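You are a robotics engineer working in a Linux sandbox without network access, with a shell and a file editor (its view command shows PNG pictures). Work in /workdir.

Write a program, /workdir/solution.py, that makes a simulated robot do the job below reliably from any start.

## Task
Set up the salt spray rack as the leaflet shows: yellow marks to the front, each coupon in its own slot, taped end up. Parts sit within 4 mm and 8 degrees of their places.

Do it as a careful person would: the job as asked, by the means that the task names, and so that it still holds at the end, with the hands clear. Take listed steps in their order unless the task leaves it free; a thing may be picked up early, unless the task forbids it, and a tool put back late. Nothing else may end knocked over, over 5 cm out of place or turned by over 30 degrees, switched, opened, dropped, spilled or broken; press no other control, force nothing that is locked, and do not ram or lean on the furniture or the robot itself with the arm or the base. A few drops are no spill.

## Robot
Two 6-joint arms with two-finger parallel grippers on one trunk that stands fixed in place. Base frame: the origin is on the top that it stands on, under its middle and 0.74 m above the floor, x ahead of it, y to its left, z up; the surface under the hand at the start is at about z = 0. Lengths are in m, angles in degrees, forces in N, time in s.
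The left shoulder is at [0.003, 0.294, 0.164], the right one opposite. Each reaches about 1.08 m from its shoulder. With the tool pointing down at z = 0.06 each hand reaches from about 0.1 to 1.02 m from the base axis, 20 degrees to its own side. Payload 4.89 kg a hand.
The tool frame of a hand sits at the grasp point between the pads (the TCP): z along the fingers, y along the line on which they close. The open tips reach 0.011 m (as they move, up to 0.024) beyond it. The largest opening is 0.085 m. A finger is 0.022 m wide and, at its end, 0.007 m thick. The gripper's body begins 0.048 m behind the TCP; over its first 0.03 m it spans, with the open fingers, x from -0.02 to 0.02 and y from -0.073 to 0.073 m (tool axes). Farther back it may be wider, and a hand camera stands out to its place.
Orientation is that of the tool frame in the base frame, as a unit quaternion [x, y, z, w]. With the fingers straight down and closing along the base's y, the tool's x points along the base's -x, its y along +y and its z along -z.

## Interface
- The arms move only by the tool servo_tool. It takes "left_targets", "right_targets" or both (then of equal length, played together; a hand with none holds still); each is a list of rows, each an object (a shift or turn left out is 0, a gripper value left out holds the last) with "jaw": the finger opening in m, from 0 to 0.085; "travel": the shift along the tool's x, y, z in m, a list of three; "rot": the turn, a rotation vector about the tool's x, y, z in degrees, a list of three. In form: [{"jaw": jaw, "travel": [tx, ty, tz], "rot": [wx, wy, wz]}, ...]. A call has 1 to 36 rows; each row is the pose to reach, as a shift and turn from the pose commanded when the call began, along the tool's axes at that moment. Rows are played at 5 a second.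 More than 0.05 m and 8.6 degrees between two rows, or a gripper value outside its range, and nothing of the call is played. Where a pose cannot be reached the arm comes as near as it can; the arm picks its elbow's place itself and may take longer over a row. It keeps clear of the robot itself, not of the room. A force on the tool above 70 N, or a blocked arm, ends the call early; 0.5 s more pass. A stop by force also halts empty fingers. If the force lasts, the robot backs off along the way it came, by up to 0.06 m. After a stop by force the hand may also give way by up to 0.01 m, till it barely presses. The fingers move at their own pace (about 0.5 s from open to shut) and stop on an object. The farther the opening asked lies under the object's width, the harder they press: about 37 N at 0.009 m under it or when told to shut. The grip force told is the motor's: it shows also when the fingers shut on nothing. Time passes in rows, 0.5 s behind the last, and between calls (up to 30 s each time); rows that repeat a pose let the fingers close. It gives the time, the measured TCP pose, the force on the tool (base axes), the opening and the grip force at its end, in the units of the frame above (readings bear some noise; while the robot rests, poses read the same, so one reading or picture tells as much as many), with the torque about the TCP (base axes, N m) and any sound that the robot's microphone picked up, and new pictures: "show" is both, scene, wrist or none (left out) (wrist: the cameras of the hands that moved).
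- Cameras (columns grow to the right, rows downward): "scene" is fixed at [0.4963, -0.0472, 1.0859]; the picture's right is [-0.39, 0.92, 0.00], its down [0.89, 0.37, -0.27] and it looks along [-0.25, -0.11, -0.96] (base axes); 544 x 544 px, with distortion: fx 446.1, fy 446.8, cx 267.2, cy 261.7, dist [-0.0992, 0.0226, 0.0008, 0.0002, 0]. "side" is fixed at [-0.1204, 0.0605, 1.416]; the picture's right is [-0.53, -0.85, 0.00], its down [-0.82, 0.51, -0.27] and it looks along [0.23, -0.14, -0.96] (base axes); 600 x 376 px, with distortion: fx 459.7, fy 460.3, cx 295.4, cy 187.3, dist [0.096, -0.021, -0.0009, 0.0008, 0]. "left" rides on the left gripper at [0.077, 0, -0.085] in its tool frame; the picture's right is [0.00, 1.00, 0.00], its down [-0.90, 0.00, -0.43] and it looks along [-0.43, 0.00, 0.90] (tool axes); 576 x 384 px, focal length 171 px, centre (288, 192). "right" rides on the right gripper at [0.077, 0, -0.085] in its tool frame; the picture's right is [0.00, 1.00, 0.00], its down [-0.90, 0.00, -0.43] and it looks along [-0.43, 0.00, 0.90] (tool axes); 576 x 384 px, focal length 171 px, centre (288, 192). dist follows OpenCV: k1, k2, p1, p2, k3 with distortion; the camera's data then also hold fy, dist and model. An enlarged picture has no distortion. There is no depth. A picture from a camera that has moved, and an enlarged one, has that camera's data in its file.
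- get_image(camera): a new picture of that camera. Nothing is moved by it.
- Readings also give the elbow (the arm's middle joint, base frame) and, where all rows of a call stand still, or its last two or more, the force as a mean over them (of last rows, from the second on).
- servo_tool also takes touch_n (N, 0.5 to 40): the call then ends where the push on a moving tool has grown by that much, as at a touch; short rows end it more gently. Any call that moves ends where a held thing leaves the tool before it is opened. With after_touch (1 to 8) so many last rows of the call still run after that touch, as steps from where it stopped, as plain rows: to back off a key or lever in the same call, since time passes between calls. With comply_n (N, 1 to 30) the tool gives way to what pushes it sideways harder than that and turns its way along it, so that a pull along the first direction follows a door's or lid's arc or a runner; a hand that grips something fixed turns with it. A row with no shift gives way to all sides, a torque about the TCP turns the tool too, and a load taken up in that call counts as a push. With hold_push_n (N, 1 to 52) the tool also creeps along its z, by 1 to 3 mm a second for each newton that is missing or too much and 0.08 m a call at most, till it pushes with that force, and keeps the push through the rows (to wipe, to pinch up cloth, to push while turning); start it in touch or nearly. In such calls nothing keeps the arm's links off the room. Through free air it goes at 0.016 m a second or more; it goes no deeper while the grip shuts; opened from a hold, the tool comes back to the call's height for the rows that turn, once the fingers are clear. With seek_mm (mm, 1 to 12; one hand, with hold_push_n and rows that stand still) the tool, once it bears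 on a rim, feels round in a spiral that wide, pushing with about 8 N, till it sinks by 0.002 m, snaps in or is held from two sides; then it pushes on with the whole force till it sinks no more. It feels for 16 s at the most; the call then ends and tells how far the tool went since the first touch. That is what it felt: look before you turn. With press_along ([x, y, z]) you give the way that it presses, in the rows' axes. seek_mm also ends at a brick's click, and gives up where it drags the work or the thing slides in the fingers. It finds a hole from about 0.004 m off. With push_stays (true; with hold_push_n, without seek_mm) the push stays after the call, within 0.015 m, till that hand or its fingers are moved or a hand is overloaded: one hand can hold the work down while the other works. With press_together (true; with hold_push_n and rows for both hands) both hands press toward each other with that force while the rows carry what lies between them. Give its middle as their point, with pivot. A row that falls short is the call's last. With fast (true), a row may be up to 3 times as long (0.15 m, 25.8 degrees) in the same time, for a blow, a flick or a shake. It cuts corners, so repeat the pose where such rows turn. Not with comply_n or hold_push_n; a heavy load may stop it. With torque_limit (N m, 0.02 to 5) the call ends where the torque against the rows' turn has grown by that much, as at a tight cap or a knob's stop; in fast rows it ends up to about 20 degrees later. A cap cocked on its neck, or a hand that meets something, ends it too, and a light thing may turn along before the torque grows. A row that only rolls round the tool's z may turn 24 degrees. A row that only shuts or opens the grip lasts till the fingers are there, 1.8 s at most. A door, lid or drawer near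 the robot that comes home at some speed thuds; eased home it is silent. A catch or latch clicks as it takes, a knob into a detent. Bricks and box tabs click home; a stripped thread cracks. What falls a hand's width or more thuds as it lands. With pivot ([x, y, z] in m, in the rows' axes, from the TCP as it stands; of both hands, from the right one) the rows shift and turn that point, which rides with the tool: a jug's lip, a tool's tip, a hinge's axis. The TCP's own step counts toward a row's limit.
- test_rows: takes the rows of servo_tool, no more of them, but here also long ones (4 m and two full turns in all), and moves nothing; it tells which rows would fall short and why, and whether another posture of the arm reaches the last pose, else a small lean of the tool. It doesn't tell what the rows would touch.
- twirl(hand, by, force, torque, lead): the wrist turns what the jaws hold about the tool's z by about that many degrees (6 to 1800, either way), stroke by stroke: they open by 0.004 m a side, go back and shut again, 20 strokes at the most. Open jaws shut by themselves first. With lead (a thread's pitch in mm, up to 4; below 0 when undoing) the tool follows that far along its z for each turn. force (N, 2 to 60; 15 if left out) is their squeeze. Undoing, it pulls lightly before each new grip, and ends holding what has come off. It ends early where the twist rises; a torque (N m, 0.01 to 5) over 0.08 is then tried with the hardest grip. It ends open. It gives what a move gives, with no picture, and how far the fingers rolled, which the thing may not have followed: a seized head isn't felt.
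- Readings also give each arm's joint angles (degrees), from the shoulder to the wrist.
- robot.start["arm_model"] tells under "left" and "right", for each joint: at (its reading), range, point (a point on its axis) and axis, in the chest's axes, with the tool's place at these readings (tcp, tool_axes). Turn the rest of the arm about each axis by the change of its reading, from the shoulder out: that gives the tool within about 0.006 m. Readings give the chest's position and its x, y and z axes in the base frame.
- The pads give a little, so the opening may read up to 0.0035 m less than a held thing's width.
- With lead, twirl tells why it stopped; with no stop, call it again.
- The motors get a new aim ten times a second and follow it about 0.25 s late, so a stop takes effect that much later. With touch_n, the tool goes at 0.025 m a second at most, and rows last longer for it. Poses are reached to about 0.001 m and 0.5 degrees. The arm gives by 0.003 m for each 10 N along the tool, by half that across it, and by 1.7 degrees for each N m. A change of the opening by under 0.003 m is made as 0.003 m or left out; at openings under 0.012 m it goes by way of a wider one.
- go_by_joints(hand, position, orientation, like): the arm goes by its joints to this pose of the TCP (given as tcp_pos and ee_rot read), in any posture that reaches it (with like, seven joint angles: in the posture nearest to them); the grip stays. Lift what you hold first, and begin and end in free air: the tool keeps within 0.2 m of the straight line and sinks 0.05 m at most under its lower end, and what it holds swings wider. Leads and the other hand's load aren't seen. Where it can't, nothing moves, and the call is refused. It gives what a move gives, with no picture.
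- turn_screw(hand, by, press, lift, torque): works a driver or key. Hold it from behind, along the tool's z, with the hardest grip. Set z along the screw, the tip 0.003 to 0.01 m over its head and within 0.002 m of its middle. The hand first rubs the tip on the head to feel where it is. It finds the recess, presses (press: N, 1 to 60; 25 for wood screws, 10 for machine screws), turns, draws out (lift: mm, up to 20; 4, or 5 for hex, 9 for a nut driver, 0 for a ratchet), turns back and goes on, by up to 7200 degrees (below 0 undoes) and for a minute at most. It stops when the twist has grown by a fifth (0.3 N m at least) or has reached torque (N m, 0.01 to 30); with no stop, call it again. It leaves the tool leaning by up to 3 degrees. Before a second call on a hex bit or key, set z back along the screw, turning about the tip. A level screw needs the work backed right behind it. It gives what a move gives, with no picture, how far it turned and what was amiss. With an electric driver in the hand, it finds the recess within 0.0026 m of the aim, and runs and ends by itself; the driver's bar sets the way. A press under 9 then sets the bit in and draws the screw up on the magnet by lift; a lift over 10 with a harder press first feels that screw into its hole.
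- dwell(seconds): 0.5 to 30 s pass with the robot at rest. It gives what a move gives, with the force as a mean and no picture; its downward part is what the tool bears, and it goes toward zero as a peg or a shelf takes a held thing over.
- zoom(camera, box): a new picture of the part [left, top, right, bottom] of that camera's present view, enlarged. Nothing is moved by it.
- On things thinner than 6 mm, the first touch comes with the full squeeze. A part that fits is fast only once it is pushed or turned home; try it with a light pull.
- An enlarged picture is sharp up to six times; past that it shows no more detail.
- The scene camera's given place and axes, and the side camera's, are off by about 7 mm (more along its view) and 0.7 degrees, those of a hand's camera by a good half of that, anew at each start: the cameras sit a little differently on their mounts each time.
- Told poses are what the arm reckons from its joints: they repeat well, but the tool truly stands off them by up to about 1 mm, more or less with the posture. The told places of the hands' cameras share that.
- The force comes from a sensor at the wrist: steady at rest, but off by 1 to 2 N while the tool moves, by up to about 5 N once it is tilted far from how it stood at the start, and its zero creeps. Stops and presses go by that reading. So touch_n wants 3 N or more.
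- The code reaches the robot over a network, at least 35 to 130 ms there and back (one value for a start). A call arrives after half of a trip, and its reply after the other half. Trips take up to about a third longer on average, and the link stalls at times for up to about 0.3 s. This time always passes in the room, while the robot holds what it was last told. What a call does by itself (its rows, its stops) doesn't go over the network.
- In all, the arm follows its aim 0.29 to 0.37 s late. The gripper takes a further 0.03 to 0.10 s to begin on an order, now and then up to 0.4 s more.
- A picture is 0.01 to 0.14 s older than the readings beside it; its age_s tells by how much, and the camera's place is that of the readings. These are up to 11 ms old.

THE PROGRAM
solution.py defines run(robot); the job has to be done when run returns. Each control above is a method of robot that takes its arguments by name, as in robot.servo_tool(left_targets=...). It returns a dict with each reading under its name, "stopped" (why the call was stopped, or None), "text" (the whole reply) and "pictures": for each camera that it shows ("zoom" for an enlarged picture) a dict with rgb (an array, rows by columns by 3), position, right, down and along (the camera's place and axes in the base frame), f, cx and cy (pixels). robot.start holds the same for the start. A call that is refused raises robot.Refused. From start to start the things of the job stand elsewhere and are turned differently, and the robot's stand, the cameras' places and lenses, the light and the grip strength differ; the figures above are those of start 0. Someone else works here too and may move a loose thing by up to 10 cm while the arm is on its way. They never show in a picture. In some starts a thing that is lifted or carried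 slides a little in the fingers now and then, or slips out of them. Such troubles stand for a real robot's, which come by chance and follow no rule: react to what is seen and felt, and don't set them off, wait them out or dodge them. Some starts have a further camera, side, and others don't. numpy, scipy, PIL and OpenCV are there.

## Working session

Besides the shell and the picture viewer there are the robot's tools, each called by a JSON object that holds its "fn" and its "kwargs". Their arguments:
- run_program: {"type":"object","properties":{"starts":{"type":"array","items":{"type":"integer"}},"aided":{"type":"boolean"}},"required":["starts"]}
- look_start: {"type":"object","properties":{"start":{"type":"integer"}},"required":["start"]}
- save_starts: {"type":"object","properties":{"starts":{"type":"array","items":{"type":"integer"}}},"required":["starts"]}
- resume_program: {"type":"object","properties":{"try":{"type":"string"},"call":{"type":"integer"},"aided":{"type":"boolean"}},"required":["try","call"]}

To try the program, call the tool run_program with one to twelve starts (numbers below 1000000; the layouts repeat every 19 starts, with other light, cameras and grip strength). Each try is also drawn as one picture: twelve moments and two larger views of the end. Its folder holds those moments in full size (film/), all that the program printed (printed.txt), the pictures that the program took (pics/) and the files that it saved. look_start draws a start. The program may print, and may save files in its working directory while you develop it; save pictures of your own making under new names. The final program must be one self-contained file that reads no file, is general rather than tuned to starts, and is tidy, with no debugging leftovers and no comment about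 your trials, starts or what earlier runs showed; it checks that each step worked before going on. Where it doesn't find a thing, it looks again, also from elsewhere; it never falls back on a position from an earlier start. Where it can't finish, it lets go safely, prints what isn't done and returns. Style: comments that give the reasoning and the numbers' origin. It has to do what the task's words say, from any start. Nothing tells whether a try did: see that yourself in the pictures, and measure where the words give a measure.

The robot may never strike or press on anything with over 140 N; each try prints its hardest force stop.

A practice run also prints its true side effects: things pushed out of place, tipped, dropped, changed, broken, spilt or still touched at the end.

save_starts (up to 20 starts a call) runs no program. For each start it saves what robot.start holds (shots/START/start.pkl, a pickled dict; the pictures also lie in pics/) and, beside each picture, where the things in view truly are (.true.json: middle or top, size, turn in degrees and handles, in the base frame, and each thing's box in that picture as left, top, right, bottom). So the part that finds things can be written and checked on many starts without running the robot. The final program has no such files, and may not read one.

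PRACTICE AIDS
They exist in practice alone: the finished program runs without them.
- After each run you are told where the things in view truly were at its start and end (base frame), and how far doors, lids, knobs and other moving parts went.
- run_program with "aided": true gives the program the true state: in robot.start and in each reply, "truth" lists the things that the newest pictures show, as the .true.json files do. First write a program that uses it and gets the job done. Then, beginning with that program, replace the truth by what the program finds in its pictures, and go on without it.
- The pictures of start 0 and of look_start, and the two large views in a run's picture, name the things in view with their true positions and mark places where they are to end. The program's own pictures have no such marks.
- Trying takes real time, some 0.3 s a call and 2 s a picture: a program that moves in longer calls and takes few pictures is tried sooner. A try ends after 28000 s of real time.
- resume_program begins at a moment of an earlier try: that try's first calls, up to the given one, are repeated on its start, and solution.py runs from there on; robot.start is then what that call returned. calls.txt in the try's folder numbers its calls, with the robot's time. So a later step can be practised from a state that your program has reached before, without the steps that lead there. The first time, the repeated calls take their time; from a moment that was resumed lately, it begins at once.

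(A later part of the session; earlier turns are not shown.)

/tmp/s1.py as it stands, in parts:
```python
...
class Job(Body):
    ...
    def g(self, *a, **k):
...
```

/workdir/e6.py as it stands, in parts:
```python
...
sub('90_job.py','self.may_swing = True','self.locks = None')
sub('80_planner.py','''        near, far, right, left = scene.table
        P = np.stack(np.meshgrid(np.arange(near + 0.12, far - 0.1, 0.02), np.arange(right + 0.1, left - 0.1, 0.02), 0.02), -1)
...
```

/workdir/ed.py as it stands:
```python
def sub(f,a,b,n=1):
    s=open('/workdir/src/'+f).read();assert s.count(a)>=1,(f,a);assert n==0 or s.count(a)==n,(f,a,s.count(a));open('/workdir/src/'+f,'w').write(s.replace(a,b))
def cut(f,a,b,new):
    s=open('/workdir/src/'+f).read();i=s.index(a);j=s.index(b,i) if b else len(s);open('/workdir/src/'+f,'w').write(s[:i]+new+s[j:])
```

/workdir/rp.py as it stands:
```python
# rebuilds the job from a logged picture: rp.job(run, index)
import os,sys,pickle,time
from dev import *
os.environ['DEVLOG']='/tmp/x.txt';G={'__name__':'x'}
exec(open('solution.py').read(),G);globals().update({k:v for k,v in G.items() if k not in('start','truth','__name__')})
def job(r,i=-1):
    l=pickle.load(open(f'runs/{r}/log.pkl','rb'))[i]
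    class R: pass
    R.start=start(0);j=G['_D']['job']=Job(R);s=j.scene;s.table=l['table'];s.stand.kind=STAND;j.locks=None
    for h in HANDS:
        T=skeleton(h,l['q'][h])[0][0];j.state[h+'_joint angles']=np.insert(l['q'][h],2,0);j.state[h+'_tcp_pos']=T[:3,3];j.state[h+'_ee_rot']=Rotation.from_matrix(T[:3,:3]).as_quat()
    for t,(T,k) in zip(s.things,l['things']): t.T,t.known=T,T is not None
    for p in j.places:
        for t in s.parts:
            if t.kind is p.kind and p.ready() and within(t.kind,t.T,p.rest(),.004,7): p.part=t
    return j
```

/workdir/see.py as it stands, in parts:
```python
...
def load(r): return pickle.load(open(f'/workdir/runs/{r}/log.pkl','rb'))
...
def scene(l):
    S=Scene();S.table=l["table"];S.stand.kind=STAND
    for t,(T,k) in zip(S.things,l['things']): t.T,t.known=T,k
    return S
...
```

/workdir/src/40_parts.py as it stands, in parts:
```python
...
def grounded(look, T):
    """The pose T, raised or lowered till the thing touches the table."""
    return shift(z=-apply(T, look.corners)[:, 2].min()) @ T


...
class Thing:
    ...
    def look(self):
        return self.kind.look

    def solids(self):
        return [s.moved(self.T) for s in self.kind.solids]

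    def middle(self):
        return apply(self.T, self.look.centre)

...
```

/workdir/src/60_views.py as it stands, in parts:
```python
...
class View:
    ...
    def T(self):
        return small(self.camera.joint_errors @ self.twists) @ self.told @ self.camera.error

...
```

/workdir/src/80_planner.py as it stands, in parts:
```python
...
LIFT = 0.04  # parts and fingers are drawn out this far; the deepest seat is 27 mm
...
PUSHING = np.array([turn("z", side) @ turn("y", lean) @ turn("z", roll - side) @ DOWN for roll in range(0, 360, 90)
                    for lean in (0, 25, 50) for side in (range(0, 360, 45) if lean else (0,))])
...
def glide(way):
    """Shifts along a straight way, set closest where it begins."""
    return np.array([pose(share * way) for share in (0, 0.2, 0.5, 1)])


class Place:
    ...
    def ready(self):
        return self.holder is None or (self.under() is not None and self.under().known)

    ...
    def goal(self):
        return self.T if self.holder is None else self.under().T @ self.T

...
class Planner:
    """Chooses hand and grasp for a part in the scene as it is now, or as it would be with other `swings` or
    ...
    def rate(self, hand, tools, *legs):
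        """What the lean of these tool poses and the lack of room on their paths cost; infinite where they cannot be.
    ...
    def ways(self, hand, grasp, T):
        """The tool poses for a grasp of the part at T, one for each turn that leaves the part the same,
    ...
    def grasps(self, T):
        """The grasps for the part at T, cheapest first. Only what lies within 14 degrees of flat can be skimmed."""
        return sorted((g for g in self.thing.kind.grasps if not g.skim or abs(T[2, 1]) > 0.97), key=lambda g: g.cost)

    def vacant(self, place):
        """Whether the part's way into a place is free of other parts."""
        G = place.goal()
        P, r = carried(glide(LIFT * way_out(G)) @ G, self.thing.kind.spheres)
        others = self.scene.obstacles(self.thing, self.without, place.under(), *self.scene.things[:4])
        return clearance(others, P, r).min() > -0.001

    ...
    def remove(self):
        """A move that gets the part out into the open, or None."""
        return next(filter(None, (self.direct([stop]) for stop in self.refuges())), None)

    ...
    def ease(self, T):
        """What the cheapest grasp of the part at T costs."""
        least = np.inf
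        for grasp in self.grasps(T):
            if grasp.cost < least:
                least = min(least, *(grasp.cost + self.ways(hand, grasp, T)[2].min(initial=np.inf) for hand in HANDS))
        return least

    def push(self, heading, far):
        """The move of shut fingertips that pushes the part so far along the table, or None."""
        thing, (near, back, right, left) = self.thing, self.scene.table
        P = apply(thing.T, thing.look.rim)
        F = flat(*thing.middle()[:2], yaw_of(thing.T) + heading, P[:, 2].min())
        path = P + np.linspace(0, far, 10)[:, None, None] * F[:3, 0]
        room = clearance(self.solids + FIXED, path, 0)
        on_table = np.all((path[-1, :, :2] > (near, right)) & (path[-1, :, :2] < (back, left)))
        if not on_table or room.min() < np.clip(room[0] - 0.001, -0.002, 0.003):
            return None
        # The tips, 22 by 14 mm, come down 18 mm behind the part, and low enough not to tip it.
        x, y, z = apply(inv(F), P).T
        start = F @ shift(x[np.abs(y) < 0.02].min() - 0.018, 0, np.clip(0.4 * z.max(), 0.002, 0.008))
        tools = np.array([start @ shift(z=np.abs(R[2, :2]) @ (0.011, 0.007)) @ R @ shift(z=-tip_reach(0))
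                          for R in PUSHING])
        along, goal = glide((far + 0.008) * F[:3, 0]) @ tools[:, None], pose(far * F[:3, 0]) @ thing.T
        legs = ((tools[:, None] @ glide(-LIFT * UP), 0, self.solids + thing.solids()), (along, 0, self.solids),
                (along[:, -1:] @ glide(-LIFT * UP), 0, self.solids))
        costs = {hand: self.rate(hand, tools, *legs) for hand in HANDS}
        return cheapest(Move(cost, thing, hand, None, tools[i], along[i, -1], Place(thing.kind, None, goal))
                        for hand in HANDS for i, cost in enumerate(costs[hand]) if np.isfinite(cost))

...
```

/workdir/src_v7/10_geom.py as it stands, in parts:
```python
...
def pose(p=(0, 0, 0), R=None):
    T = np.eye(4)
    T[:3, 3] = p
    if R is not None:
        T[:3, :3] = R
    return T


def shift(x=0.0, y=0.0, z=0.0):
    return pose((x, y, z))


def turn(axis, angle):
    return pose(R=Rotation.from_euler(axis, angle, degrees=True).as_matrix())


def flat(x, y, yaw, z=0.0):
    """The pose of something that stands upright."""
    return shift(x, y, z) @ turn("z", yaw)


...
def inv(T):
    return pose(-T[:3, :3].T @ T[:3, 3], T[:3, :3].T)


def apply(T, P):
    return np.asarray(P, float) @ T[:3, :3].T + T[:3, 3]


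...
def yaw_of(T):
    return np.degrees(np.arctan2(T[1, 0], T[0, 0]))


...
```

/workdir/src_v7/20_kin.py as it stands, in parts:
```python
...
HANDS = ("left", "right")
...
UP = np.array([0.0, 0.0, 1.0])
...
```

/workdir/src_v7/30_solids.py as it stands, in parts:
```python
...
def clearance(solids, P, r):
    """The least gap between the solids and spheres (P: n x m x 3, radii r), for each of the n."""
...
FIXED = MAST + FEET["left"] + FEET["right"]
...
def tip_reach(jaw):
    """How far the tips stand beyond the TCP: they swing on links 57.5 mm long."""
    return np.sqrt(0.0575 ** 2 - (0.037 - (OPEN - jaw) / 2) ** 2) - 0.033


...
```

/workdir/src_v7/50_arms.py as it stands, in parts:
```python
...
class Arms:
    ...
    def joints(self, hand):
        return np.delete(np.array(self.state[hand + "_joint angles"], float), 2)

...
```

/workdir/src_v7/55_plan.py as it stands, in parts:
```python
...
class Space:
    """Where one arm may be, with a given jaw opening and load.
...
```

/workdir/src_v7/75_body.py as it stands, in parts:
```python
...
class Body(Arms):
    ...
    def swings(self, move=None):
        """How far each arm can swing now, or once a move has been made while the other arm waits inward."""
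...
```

View /workdir/v/a.png

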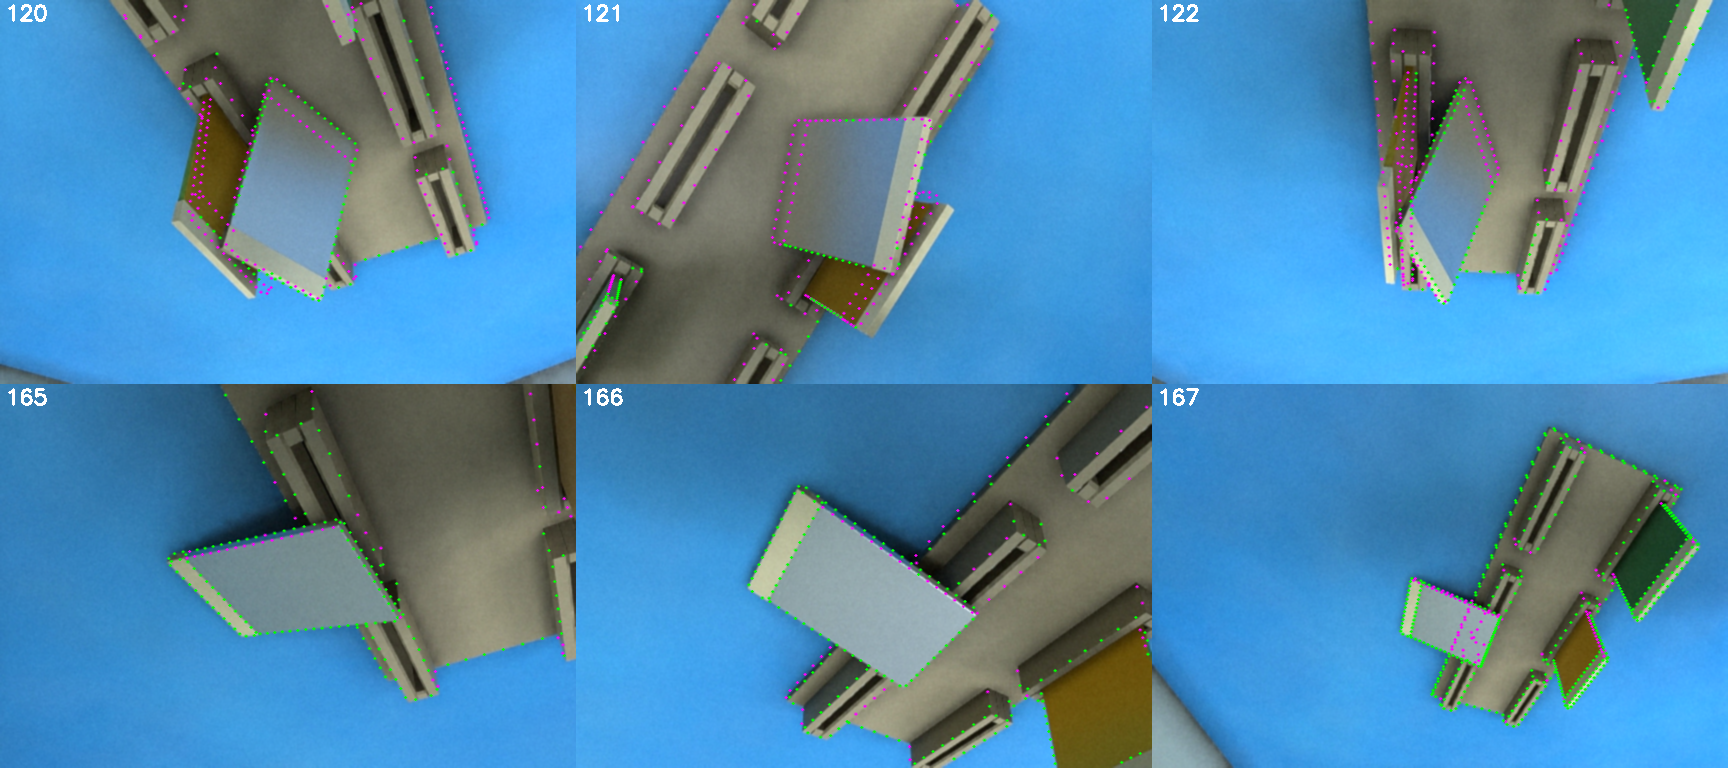

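```bash
cd /workdir; export OMP_NUM_THREADS=1; cat > /tmp/q1.py <<'E'
import sys; sys.path.insert(0,'/workdir')
from rp import *
j=job('028_start3817',167)
for t in j.scene.things: print(t.name,(t.middle()*1e3).round().astype(int),t.T[2,:3].round(2))
t=[x for x in j.scene.parts if x.name=='nickel'][0]
P=Planner(j,t,j.failed); t0=time.time()
print(P.swings,{h:j.joints(h) for h in HANDS})
print(len(t.kind.grasps),P.ease(t.T),time.time()-t0)
for h in HANDS:
    print(h,[(t.kind.grasps.index(g),round(g.cost+P.ways(h,g,t.T)[2].min(),1)) for g in P.grasps(t.T) if len(P.ways(h,g,t.T)[2])][:20])
own=[p for p in j.places if p.kind is t.kind]
print('onward',[p.ready() for p in own],[P.vacant(p) for p in own])
G=own[0].goal()
for h in HANDS:
    print(h,[(t.kind.grasps.index(g),round(g.cost+P.ways(h,g,G)[2].min(),1)) for g in P.grasps(G) if len(P.ways(h,g,G)[2])][:20])
print([ (h,f) for h in range(0,360,30) for f in (.03,.06,.09) if P.push(h,f)])
print(P.remove() and P.remove().cost)
E
python3 /tmp/q1.py; cat src/55_plan.py
```

```text
leaflet [577  37 130] [0. 0. 1.]
base [170 245  17] [0. 0. 1.]
stand [395 490  10] [0. 0. 1.]
rest [ 409 -160   17] [0. 0. 1.]
comb [214 249  31] [0. 0. 1.]
comb [126 241  31] [0. 0. 1.]
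funnel [315  74  36] [0. 0. 1.]
funnel [136  74  36] [0. 0. 1.]
collector [ 272 -115   37] [0. 0. 1.]
collector [258 -11  37] [0. 0. 1.]
red [123 282  58] [ 0.  -0.4  0.9]
purple [211 290  58] [ 0.  -0.4  0.9]
black [125 251  58] [ 0.  -0.4  0.9]
nickel [465 488  14] [ 0.   0.9 -0.3]
brass [365 504  42] [-0.  0.  1.]
green [330 430  41] [0. 0. 1.]
{'left': (np.float64(6.0), np.float64(299.0)), 'right': (np.float64(-286.9), np.float64(391.1))} {'left': array([  30. ,    0.1,   49.7,   49.8,   89.9, -113.7]), 'right': array([ 52.1,  48.8,  40.7, 110.5,  76.7, -30.8])}
518 inf 0.7206234931945801
left []
right []
onward [True] [np.True_]
left [(5, np.float64(1.0)), (4, np.float64(1.5)), (3, np.float64(1.9)), (2, np.float64(2.5)), (14, np.float64(2.5)), (22, np.float64(2.0)), (21, np.float64(2.5)), (1, np.float64(3.0)), (15, np.float64(3.0)), (0, np.float64(3.7)), (16, np.float64(3.7)), (20, np.float64(2.9)), (11, np.float64(3.0)), (19, np.float64(3.5)), (31, np.float64(3.5)), (36, np.float64(3.0)), (12, np.float64(3.5)), (35, np.float64(3.5)), (18, np.float64(4.0)), (32, np.float64(4.0))]
right [(8, np.float64(0.1)), (7, np.float64(0.4)), (9, np.float64(0.4)), (6, np.float64(0.7)), (10, np.float64(0.7)), (5, np.float64(1.0)), (25, np.float64(1.1)), (4, np.float64(1.5)), (24, np.float64(1.4)), (26, np.float64(1.4)), (23, np.float64(1.7)), (27, np.float64(1.7)), (3, np.float64(1.9)), (2, np.float64(2.5)), (14, np.float64(2.5)), (22, np.float64(2.0)), (21, np.float64(2.5)), (1, np.float64(3.0)), (15, np.float64(3.0)), (38, np.float64(2.4))]
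[]
None


# ------------------------------------------------------------------ room to move
# Gaps that the robot's own guard keeps, over and above the model of its body:
# to the same arm, to the other arm and to the mast.
GUARD_SELF, GUARD_OTHER, GUARD_MAST = 0.025, 0.033, 0.008
# The room wanted on the way: of hand and of arm to things, and of both beyond the guard.
# A load, which moves slowly, makes do with less if it has no other way.
MARGINS, TIGHT_MARGINS = (0.02, 0.012, 0.012), (0.007, 0.007, 0.005)
# How far the farthest part of the arm moves for a degree of each joint, in m.
SWEEP = np.radians([0.8, 0.8, 0.6, 0.3, 0.27, 0.12])


def stretch(postures, step=0.012):
    """Closely spaced postures on the straight joint moves through those given."""
    legs = [np.linspace(a, b, int(norm((b - a) * SWEEP) / step) + 2)[1:] for a, b in zip(postures, postures[1:])]
    return np.vstack([postures[0], *legs])


def swing(hand, q, solids):
    """The range in which the first joint can turn from the posture q.

    The shoulder goes round 77 mm over the table: just over a collector that stands there, but not over coupons."""
    Q = q + np.arange(-340, 341)[:, None] * np.eye(6)[0]
    L, r = link_spheres(skeleton(hand, Q)[1])
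    room = clearance(solids, L[:, SHOULDER], (r + BULGE)[SHOULDER])
    barred = np.flatnonzero(room < min(room[340] - 1e-5, 0.0005))
    return Q[barred[barred < 340].max(initial=0), 0] + 1, Q[barred[barred > 340].min(initial=680), 0] - 1


class Space:
    """Where one arm may be, with a given jaw opening and load.

    Walls stand on the `table`'s far and side edges; `load` are spheres in the tool frame;
    `neighbour` is the posture of the other arm, or None if that is still to be chosen."""

    def __init__(self, hand, jaw, solids, table, swing=(-180, 180), neighbour=None, load=None):
        self.hand, self.solids, self.table, self.swing, self.load = hand, solids, table, swing, load
        self.spheres, self.margins = hand_spheres(jaw), MARGINS
        idle = other(hand)
        arm = []
        if neighbour is not None:
            T = skeleton(idle, neighbour)[0][0]
            arm = [*arm_solids(idle, neighbour, []), box(-0.02, 0.02, -0.08, 0.08, -0.1, 0.024).moved(T),
                   box(-0.06, 0.105, -0.035, 0.035, -0.15, -0.074).moved(T)]
        self.body = grown(arm + FEET[idle], GUARD_OTHER) + grown(MAST, GUARD_MAST)
        self.foot = grown(FEET[hand], GUARD_OTHER)

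    def swung(self, Q):
        """The postures, with the first joint turned no farther than it can be."""
        Q = np.array(Q, float)
        Q[..., 0] = np.clip(Q[..., 0], self.swing[0] + 0.5, self.swing[1] - 0.5)
        return Q

    def draw(self, rng, count):
        """Random postures in which the tool points roughly down."""
        Q = rng.uniform([-130, -50, 30, -40, 55, -165], [140, 60, 150, 40, 125, 165], (count, 6))
        Q[:, 3] += Q[:, 1] + Q[:, 2]
        return self.swung(Q)

    def to_things(self, P, r):
        _, far, right, left = self.table
        booth = np.min([P[..., 2], far - P[..., 0], left - P[..., 1], P[..., 1] - right], 0) - r
        return np.minimum(clearance(self.solids, P, r), booth.min(1))

    def gaps(self, Q):
        """For each posture the three kinds of room in MARGINS, and the height of forearm and hand."""
        T, links = skeleton(self.hand, Q)
        H, hand_r = carried(T, self.spheres)
        L, link_r = link_spheres(links)
        wrist = LINK_OF >= 5
        body = np.min([clearance(self.body + self.foot, H, hand_r), clearance(self.body, L, link_r),
                       to_links(links, (0, 1, 2, 4), H, hand_r) - GUARD_SELF,
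                       to_links(links, (0, 1, 2), L[:, wrist], link_r[wrist]) - GUARD_SELF], 0)
        # A wrist that came over the first joint's axis would make the arm whip round.
        ahead = np.cross(links[:, 1, 1] - links[:, 1, 0], links[:, 6, 1] - links[:, 1, 0])[:, 2] / 0.155
        body = np.minimum(body, -MIRROR[self.hand][1] * ahead - 0.07)
        height = np.minimum((H[..., 2] - hand_r).min(1), (L[..., 2] - link_r)[:, LINK_OF >= 4].min(1))
        # The model is the rougher the farther from the pads: 2 mm more for the hand, 6 for the arm.
        hand = self.to_things(H, hand_r + 0.002 * (np.arange(len(hand_r)) >= PADS))
        if self.load is not None:
            C, load_r = carried(T, self.load)
            hand = np.minimum(hand, self.to_things(C, load_r))
            body = np.min([body, clearance(self.body, C, load_r) + GUARD_MAST,
                           to_links(links, (0, 1, 2, 4), C, load_r) - 0.01], 0)
        arm = self.to_things(L[:, ~SHOULDER], (link_r + np.maximum(BULGE, 0.006))[~SHOULDER])
        q1 = np.atleast_2d(Q)[:, 0]
        return np.stack([hand, np.where((q1 < self.swing[0]) | (q1 > self.swing[1]), -FAR, arm), body, height], 1)

    def roomy(self, Q, floor):
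        """Which of the postures (NaN for none) have the full margins and lie above `floor`."""
        ok = ~np.isnan(Q[:, 0])
        if ok.any():
            ok[ok] = np.all(self.gaps(Q[ok]) >= (*MARGINS, floor), 1)
        return ok

    def room(self, paths):
        """The least room to things and beyond the guard, along each of some short paths of tool poses."""
        paths = np.asarray(paths)
        Q = solve_arm(self.hand, paths).reshape(len(paths), -1, 6)
        with np.errstate(invalid="ignore"):
            ok = np.all(np.abs(np.diff(Q, axis=1, prepend=Q[:, :1])) < 60, (1, 2))
        least = np.full((len(paths), 2), -1.0)
        if ok.any():
            hand, arm, body, _ = self.gaps(Q[ok].reshape(-1, 6)).reshape(ok.sum(), -1, 4).min(1).T
            least[ok] = np.column_stack([np.minimum(hand, arm), body])
        return least

    def free(self, Q, ends, floor, slope=0.25):
        """Which postures have their margins, or less only near one of the `ends` that has less itself."""
        away = norm((Q[:, None] - ends) * SWEEP)[..., None]
        wanted = np.minimum((self.gaps(ends) - 0.002 + slope * away).min(1), (*self.margins, floor))
        return np.all(self.gaps(Q) >= wanted, 1)

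    def rise(self, q, floor):
        """Postures in which the hand stands ever higher over where it is, as far as it can rise."""
        postures, T = [q], skeleton(self.hand, q)[0][0]
        for higher in solve_arm(self.hand, [shift(z=z) @ T for z in (0.02, 0.04, 0.07, 0.11, 0.16, 0.22, 0.3)]):
            if not np.all(np.abs(higher - postures[-1]) < 60):
                break
            if not self.free(stretch([postures[-1], higher]), postures[-1][None], floor, 0).all():
                break
            postures.append(higher)
        return postures

    def route(self, start, goal, floor, detours, came):
        """Legs (lists of postures) from start to goal: up as little as will do, across, down. Or None."""
        if self.gaps(goal)[0, :3].min() < -0.005:
            return None
        up, down = self.rise(start, floor), self.rise(goal, floor)
        for i, j in sorted(np.ndindex(len(up), len(down)), key=lambda ij: sum(ij) + max(ij)):
            across = np.array([up[i], down[j]])
            if self.free(stretch(across), across, floor).all():
                return [leg for leg in (up[:i + 1], across, down[j::-1]) if len(leg) > 1]
        up, down = up[:5], down[:5]
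        across = detours and self.search(np.array([up[-1], down[-1]]), floor, came)
        return across and [leg for leg in (up, *zip(across, across[1:]), down[::-1]) if len(leg) > 1]

    def search(self, ends, floor, came):
        """Grows a tree of free moves from each end until the two meet (RRT-Connect).

        The first tree begins with the postures by which the arm `came`."""
        rng = np.random.default_rng(0)
        trees = [[[q]] for q in ends]

        def nearest(tree, q):
            return tree[np.argmin(norm((np.array([branch[-1] for branch in tree]) - q) * SWEEP))]

        def free(a, b):
            return self.free(stretch([a, b], 0.02), ends, floor, 0.1).all()

        def shortened(path):
            if len(path) < 3:
                return path
            farthest = next(j for j in range(len(path) - 1, 0, -1) if j == 1 or free(path[0], path[j]))
            return path[:1] + shortened(path[farthest:])

        for q in came:
            if free(nearest(trees[0], q)[-1], q):
                trees[0].append(nearest(trees[0], q) + [q])
        for i, q in enumerate(self.draw(rng, 600)):
            tree, met = trees[i % 2], trees[1 - i % 2]
            branch = nearest(tree, q)
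            q = branch[-1] + (q - branch[-1]) * min(1, rng.uniform(0.05, 0.4) / norm((q - branch[-1]) * SWEEP))
            Q = stretch([branch[-1], q], 0.02)
            Q = Q[np.logical_and.accumulate(self.free(Q, ends, floor, 0.1))]
            if len(Q) > 1:
                tree.append(branch + [Q[-1]])
                if free(Q[-1], nearest(met, Q[-1])[-1]):
                    return shortened((tree[-1] + nearest(met, Q[-1])[::-1])[::-1 if i % 2 else 1])
        return None
```

```bash
cd /workdir; export OMP_NUM_THREADS=1; cat > /tmp/q1.py <<'E'
import sys; sys.path.insert(0,'/workdir')
from rp import *
j=job('028_start3817',167)
t=[x for x in j.scene.parts if x.name=='nickel'][0]
self=Planner(j,t,j.failed)
thing=t
print(yaw_of(t.T))
for heading in range(0,360,30):
  for far in (.03,):
        P = apply(thing.T, thing.look.rim)
        F = flat(*thing.middle()[:2], yaw_of(thing.T) + heading, P[:, 2].min())
        path = P + np.linspace(0, far, 10)[:, None, None] * F[:3, 0]
        room = clearance(self.solids + FIXED, path, 0)
        x, y, z = apply(inv(F), P).T
        start = F @ shift(x[np.abs(y) < 0.02].min() - 0.018, 0, np.clip(0.4 * z.max(), 0.002, 0.008))
        tools = np.array([start @ shift(z=np.abs(R[2, :2]) @ (0.011, 0.007)) @ R @ shift(z=-tip_reach(0))
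                          for R in PUSHING])
        along, goal = glide((far + 0.008) * F[:3, 0]) @ tools[:, None], pose(far * F[:3, 0]) @ thing.T
        legs = ((tools[:, None] @ glide(-LIFT * UP), 0, self.solids + thing.solids()), (along, 0, self.solids),
                (along[:, -1:] @ glide(-LIFT * UP), 0, self.solids))
        print(heading,F[:2,0].round(2),(room*1e3).round(1),{hand: [int(np.isfinite(self.rate(hand, tools, *legs[:k])).sum()) for k in (1,2,3)] for hand in HANDS})
E
python3 /tmp/q1.py; cat drop.py; time python3 ds.py 60 nickel
```

```text
70.91440763998907
0 [0.3 0.9] [ 1.9  1.   0.8  0.5  0.2 -0.1 -0.3 -0.3 -0.3 -0.3] {'left': [0, 0, 0], 'right': [15, 11, 11]}
30 [-0.2  1. ] [ 1.9 -0.3 -0.3 -0.6 -1.6 -1.6 -2.7 -2.9 -2.9 -4.2] {'left': [2, 0, 0], 'right': [16, 12, 12]}
60 [-0.7  0.8] [ 1.9 -0.1 -0.9 -1.6 -2.9 -2.9 -4.2 -4.9 -5.5 -6.8] {'left': [3, 0, 0], 'right': [12, 9, 9]}
90 [-0.9  0.3] [ 1.9  0.9 -0.4 -0.4 -1.7 -3.  -3.  -4.3 -5.6 -5.5] {'left': [0, 0, 0], 'right': [4, 4, 4]}
120 [-1.  -0.2] [ 1.9  0.9  0.4 -0.4 -1.3 -1.7 -3.  -3.  -4.3 -4.3] {'left': [0, 0, 0], 'right': [0, 0, 0]}
150 [-0.8 -0.7] [ 1.9  1.2  0.9  0.9  0.3 -0.4 -0.4 -1.6 -2.4 -2.9] {'left': [0, 0, 0], 'right': [1, 1, 0]}
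180 [-0.3 -0.9] [1.9 2.3 2.3 2.3 2.3 1.8 1.  1.  1.  1. ] {'left': [0, 0, 0], 'right': [0, 0, 0]}
210 [ 0.2 -1. ] [1.9 2.3 3.2 3.6 4.3 4.9 4.1 4.9 5.3 6. ] {'left': [0, 0, 0], 'right': [0, 0, 0]}
240 [ 0.7 -0.8] [ 1.9  2.7  3.6  4.9  5.5  5.6  6.7  8.5 11.  13.5] {'left': [0, 0, 0], 'right': [0, 0, 0]}
270 [ 0.9 -0.3] [ 1.9  1.9  2.7  3.9  5.1  5.9  7.9 10.2 13.  15.9] {'left': [0, 0, 0], 'right': [2, 0, 0]}
300 [1.  0.2] [ 1.9  1.1  2.3  3.1  3.8  4.9  5.7  6.8  8.7 11. ] {'left': [0, 0, 0], 'right': [0, 0, 0]}
330 [0.8 0.7] [1.9 1.  1.1 2.1 2.3 2.5 3.3 3.6 3.9 4.6] {'left': [0, 0, 0], 'right': [0, 0, 0]}
# a crude rigid-body drop, for statistics of how parts come to lie: drop.py n kind... -> drops.pkl
from gs import *
def cloud(kind):
    P=[]
    for s in kind.solids:
        h=s.half
        if s.round:
            for z in np.linspace(-h[2],h[2],max(2,int(h[2]/.003))):
                a=np.linspace(0,2*np.pi,36,endpoint=False);P+=list(apply(s.T,np.column_stack([h[0]*np.cos(a),h[0]*np.sin(a),z+0*a])))
        else:
            g=np.stack(np.meshgrid(*[np.linspace(-x,x,max(2,int(x/.0022))) for x in h]),-1).reshape(-1,3);g=g[(np.abs(np.abs(g)-h)<1e-9).any(1)];P+=list(apply(s.T,g))
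    return np.array(P)
def fall(kind,T,v,w,solids,tab):
    P=cloud(kind);c=np.array([0,0,.05]) if kind is FUNNEL else kind.look.centre;P=P-c
    I=np.diag(np.sum(P*P)/len(P)-np.mean(P*P,0));Ii=np.linalg.inv(I);x=apply(T,c);R=T[:3,:3].copy();dt=4e-4;still=0
    def sd(X,S): return np.min([X[:,2],tab[1]-X[:,0],X[:,1]-tab[2],tab[3]-X[:,1]]+[s.distance(X) for s in S],0)
    D=np.vstack([np.zeros(3),1e-5*np.eye(3)])
    for i in range(5000):
        if i%10==0:
            S=[s for s in solids if s.distance(x)<.07];X=x+P@R.T;d=sd(X,S);m=.001+10*dt*(norm(v)+.05*norm(w)+.05);A=P[d<m];S=[s for s in S if s.distance(X).min()<m]
        F=np.array([0,0,-9.81]);M=np.zeros(3)
        if len(A):
            r=A@R.T;d=sd(x+r,S);k=d<0
            if k.any():
                r=r[k];e=sd((x+r+D[:,None]).reshape(-1,3),S).reshape(4,-1);n=unit((e[1:]-e[0]).T);u=v+np.cross(w,r);un=np.sum(u*n,1);ut=u-un[:,None]*n
                fn=np.maximum(-2e5*e[0]-220*un,0)/k.sum();ft=-unit(ut)*np.minimum(.6*fn,300*norm(ut)/k.sum())[:,None];f=fn[:,None]*n+ft
                F=F+f.sum(0);M=np.cross(r,f).sum(0);w=w*(1-2*dt)
        v=v+F*dt;w=w+R@Ii@R.T@M*dt;x=x+v*dt;R=cv2.Rodrigues(w*dt)[0]@R
        still=still+1 if norm(v)<.004 and norm(w)<.15 else 0
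        if still>150: break
    return pose(x-R@c,R)
def setup(n,name):
    rng=np.random.default_rng(n);i=100+n%400
    W,tab=fake.LAYOUT(i)
    class R: pass
    R.start=start(i%19);j=G['_D']['job']=Job(R);s=j.scene;s.table=tab;s.stand.kind=STAND;j.locks=None
    for nm,T in W: s.put([t for t in s.things if t.name==nm and not t.known][0],T)
    ks=[k for k,p in enumerate(j.places) if p.kind.name==name or name=='coupon' and p.kind in COUPONS];k=rng.choice(ks)
    for p in j.places[:k]:
        p.part=[t for t in s.known(*[q.part for q in j.places]) if t.kind is p.kind][0];s.put(p.part,p.rest())
    p=j.places[k];t=[t for t in s.known(*[q.part for q in j.places]) if t.kind is p.kind][0]
    return j,t,p,rng
def dropped(a):
    j,t,p,rng=setup(*a);s=j.scene;sol=s.obstacles(t)+FIXED;u=rng.uniform()**1.5
    T=between(shift(z=.04)@t.T,shift(z=.04)@p.goal(),u);T=pose(rng.normal(0,.015,3)*(1,1,0))@T@turn('x',rng.normal(0,5))@turn('y',rng.normal(0,5));P=cloud(t.kind)
    while min(x.distance(apply(T,P)).min() for x in sol)<.012: T=shift(z=.01)@T
    return fall(t.kind,T,unit(p.goal()[:3,3]-t.T[:3,3])*rng.uniform(0,.12),rng.normal(0,1.5,3),sol,s.table)
if __name__=='__main__':
    from multiprocessing import Pool
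    D=pickle.load(open('drops.pkl','rb')) if os.path.exists('drops.pkl') else {}
    for name in sys.argv[2:]:
        A=[(n,name) for n in range(int(sys.argv[1])) if (n,name) not in D];t0=time.time()
        with Pool(2) as p: D.update(zip(A,p.map(dropped,A,1)))
        pickle.dump(D,open('drops.pkl','wb'));print(name,time.time()-t0,flush=True)multiprocessing.pool.RemoteTraceback: 
"""
Traceback (most recent call last):
  File "/workdir/ds.py", line 7, in one
    j,t,own=world2(*a);P=Planner(j,t,j.failed);t0=time.time()
            ~~~~~~^^^^
  File "/workdir/ds.py", line 5, in world2
    j,t,p,rng=setup(n,name);j.scene.put(t,D[n,name]);return j,t,[p]
                                          ~^^^^^^^^
KeyError: (1, 'nickel')
"""

The above exception was the direct cause of the following exception:

Traceback (most recent call last):
  File "/workdir/ds.py", line 22, in <module>
    with Pool(2) as p: R=p.map(one,A,1)
                         ~~~~~^^^^^^^^^
KeyError: (1, 'nickel')

real	0m2.870s
user	0m4.031s
sys	0m0.239s
```

```bash
cd /workdir; export OMP_NUM_THREADS=1; python3 -c "
import pickle,collections
print(collections.Counter(k[1] for k in pickle.load(open('drops.pkl','rb'))))"; time python3 ds.py 300 coupon | cut -c1-170
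```

```text
Counter({'coupon': 160, 'funnel': 80, 'collector': 80, 'comb': 80})multiprocessing.pool.RemoteTraceback: 
"""
Traceback (most recent call last):
  File "/workdir/ds.py", line 7, in one
    j,t,own=world2(*a);P=Planner(j,t,j.failed);t0=time.time()
            ~~~~~~^^^^
  File "/workdir/ds.py", line 5, in world2
    j,t,p,rng=setup(n,name);j.scene.put(t,D[n,name]);return j,t,[p]
                                          ~^^^^^^^^
KeyError: (160, 'coupon')
"""

The above exception was the direct cause of the following exception:

Traceback (most recent call last):
  File "/workdir/ds.py", line 22, in <module>
    with Pool(2) as p: R=p.map(one,A,1)
                         ~~~~~^^^^^^^^^
KeyError: (160, 'coupon')

real	4m47.811s
user	9m22.754s
sys	0m0.593s
```

```bash
cd /workdir; export OMP_NUM_THREADS=1; cat > /tmp/e.py <<'E'
import sys; sys.path.insert(0,'/workdir')
from ed import *
sub('80_planner.py','''        if not on_table or room.min() < np.clip(room[0] - 0.001, -0.002, 0.003):
''','''        # It is to pass 3 mm clear of other things, but may slide along what it leans on.
        if not on_table or room.min() < np.clip(room[0] - 0.005, -0.002, 0.003):
''')
E
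python3 /tmp/e.py; ./mk.sh devtail.py; cat > /tmp/q1.py <<'E'
import sys; sys.path.insert(0,'/workdir')
from rp import *
j=job('028_start3817',167)
t=[x for x in j.scene.parts if x.name=='nickel'][0]
P=Planner(j,t,j.failed)
for h in range(0,360,30):
  for f in (.03,.06,.09):
    m=P.push(h,f)
    if m: print(h,f,m.hand,round(m.cost,1),P.ease(m.place.T),P.ease(grounded(t.look,flat(*apply(m.place.T,t.look.centre)[:2],yaw_of(t.T))@turn('x',90)@shift(z=-.0375))))
E
python3 /tmp/q1.py; (python3 ds.py 160 coupon > o_ds1.txt 2>&1 &)
```

```text
2533 solution.py
0 0.03 right 0.5 inf inf
0 0.06 right 0.5 inf inf
```

```bash
cd /workdir; export OMP_NUM_THREADS=1; cat > /tmp/e.py <<'E'
import sys; sys.path.insert(0,'/workdir')
from ed import *
cut('80_planner.py','        # The tips, 22 by 14 mm, come down','        along, goal =','''        # The tips, 22 by 14 mm, come down 18 mm behind the part (more if they lean over it), too low to tip it.
        x, y, z = apply(inv(F), P).T
        start = F @ shift(x[np.abs(y) < 0.02].min() - 0.018, 0, np.clip(0.4 * z.max(), 0.002, 0.008))
        tools = np.array([start @ shift(-z.max() * max(R[0, 2] / R[2, 2], 0), 0, np.abs(R[2, :2]) @ (0.011, 0.007))
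                          @ R @ shift(z=-tip_reach(0)) for R in PUSHING])
''')
E
python3 /tmp/e.py; ./mk.sh devtail.py; python3 /tmp/q1.py
```

```text
2533 solution.py
0 0.03 right 0.5 inf inf
0 0.06 right 0.5 inf inf
```

```bash
cd /workdir; export OMP_NUM_THREADS=1; cat > /tmp/q3.py <<'E'
import sys; sys.path.insert(0,'/workdir')
from rp import *
j=job('028_start3817',167)
t=[x for x in j.scene.parts if x.name=='nickel'][0]
self=Planner(j,t,j.failed)
thing=t
for heading in (180,210):
        far=.06
        P = apply(thing.T, thing.look.rim)
        F = flat(*thing.middle()[:2], yaw_of(thing.T) + heading, P[:, 2].min())
        x, y, z = apply(inv(F), P).T
        start = F @ shift(x[np.abs(y) < 0.02].min() - 0.018, 0, np.clip(0.4 * z.max(), 0.002, 0.008))
        tools = np.array([start @ shift(-z.max() * max(R[0, 2] / R[2, 2], 0), 0, np.abs(R[2, :2]) @ (0.011, 0.007))
                          @ R @ shift(z=-tip_reach(0)) for R in PUSHING])
        print(start[:3,3]*1e3)
        for hand in HANDS:
            sp=Space(hand,0,self.solids+thing.solids(),j.scene.table,self.swings[hand])
            r=sp.room(tools[:, None] @ glide(-LIFT * UP))
            print(hand,(r[r[:,0]>-.5]*1e3).round().tolist())
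E
python3 /tmp/q3.py
```

```text
[478.6 528.9   8. ]
left [[-50.0, 25.0], [-50.0, 25.0], [-50.0, 25.0], [-50.0, 25.0], [-50.0, 25.0], [-50.0, 25.0], [-50.0, 25.0], [-50.0, 25.0], [-50.0, 25.0], [-50.0, 25.0], [-50.0, 22.0], [-50.0, 25.0], [-50.0, 25.0], [-50.0, 25.0], [-50.0, 25.0], [-50.0, 25.0], [-50.0, 25.0], [-50.0, 25.0], [-50.0, 25.0], [-50.0, 25.0], [-50.0, 25.0], [-50.0, 25.0], [-50.0, 25.0], [-50.0, -11.0], [-50.0, -11.0], [-50.0, 25.0], [-50.0, 25.0], [-50.0, 25.0], [-50.0, 25.0], [-50.0, -19.0], [-50.0, 25.0], [-50.0, 25.0], [-50.0, 25.0], [-50.0, 25.0], [-50.0, 25.0], [-50.0, 25.0], [-50.0, 25.0], [-50.0, 25.0], [-50.0, 25.0], [-50.0, 25.0], [-50.0, 22.0], [-50.0, 25.0], [-50.0, 25.0], [-50.0, 25.0], [-50.0, 25.0], [-50.0, -20.0], [-50.0, 25.0], [-50.0, 25.0], [-50.0, 25.0], [-50.0, 25.0], [-50.0, 25.0], [-50.0, 25.0], [-50.0, 25.0], [-50.0, 25.0], [-50.0, 25.0], [-50.0, 19.0], [-50.0, 12.0], [-50.0, 25.0], [-50.0, 25.0], [-50.0, 25.0], [-50.0, 25.0], [-50.0, -19.0]]
right [[-13.0, 25.0], [-15.0, 25.0], [-13.0, 25.0], [-15.0, 25.0]]
[453.8 544.6   8. ]
left [[-50.0, 25.0], [-50.0, 25.0], [-50.0, 25.0], [-50.0, 25.0], [-50.0, 25.0], [-50.0, 25.0], [-50.0, 25.0], [-50.0, 15.0], [-50.0, 25.0], [-50.0, 13.0], [-50.0, 23.0], [-50.0, 25.0], [-50.0, 25.0], [-50.0, 25.0], [-50.0, 25.0], [-50.0, 5.0], [-50.0, 25.0], [-50.0, 25.0], [-50.0, 25.0], [-50.0, 25.0], [-50.0, 25.0], [-50.0, 25.0], [-50.0, 25.0], [-50.0, 16.0], [-50.0, 25.0], [-50.0, 1.0], [-50.0, 25.0], [-50.0, 25.0], [-50.0, 25.0], [-50.0, 25.0], [-50.0, 25.0], [-50.0, 5.0], [-50.0, 25.0], [-50.0, 25.0], [-50.0, 25.0], [-50.0, 25.0], [-50.0, 25.0], [-50.0, 25.0], [-50.0, 25.0], [-50.0, 15.0], [-50.0, 25.0], [-50.0, 17.0], [-50.0, 25.0], [-50.0, 25.0], [-50.0, 25.0], [-50.0, 25.0], [-50.0, 25.0], [-50.0, 5.0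], [-50.0, 25.0], [-50.0, 25.0], [-50.0, 25.0], [-50.0, 25.0], [-50.0, 25.0], [-50.0, 25.0], [-50.0, 16.0], [-50.0, 25.0], [-50.0, 25.0], [-50.0, 25.0], [-50.0, 25.0], [-50.0, 25.0], [-50.0, 5.0]]
right [[-18.0, 25.0], [-8.0, 25.0], [-18.0, 25.0], [-22.0, 25.0]]
```

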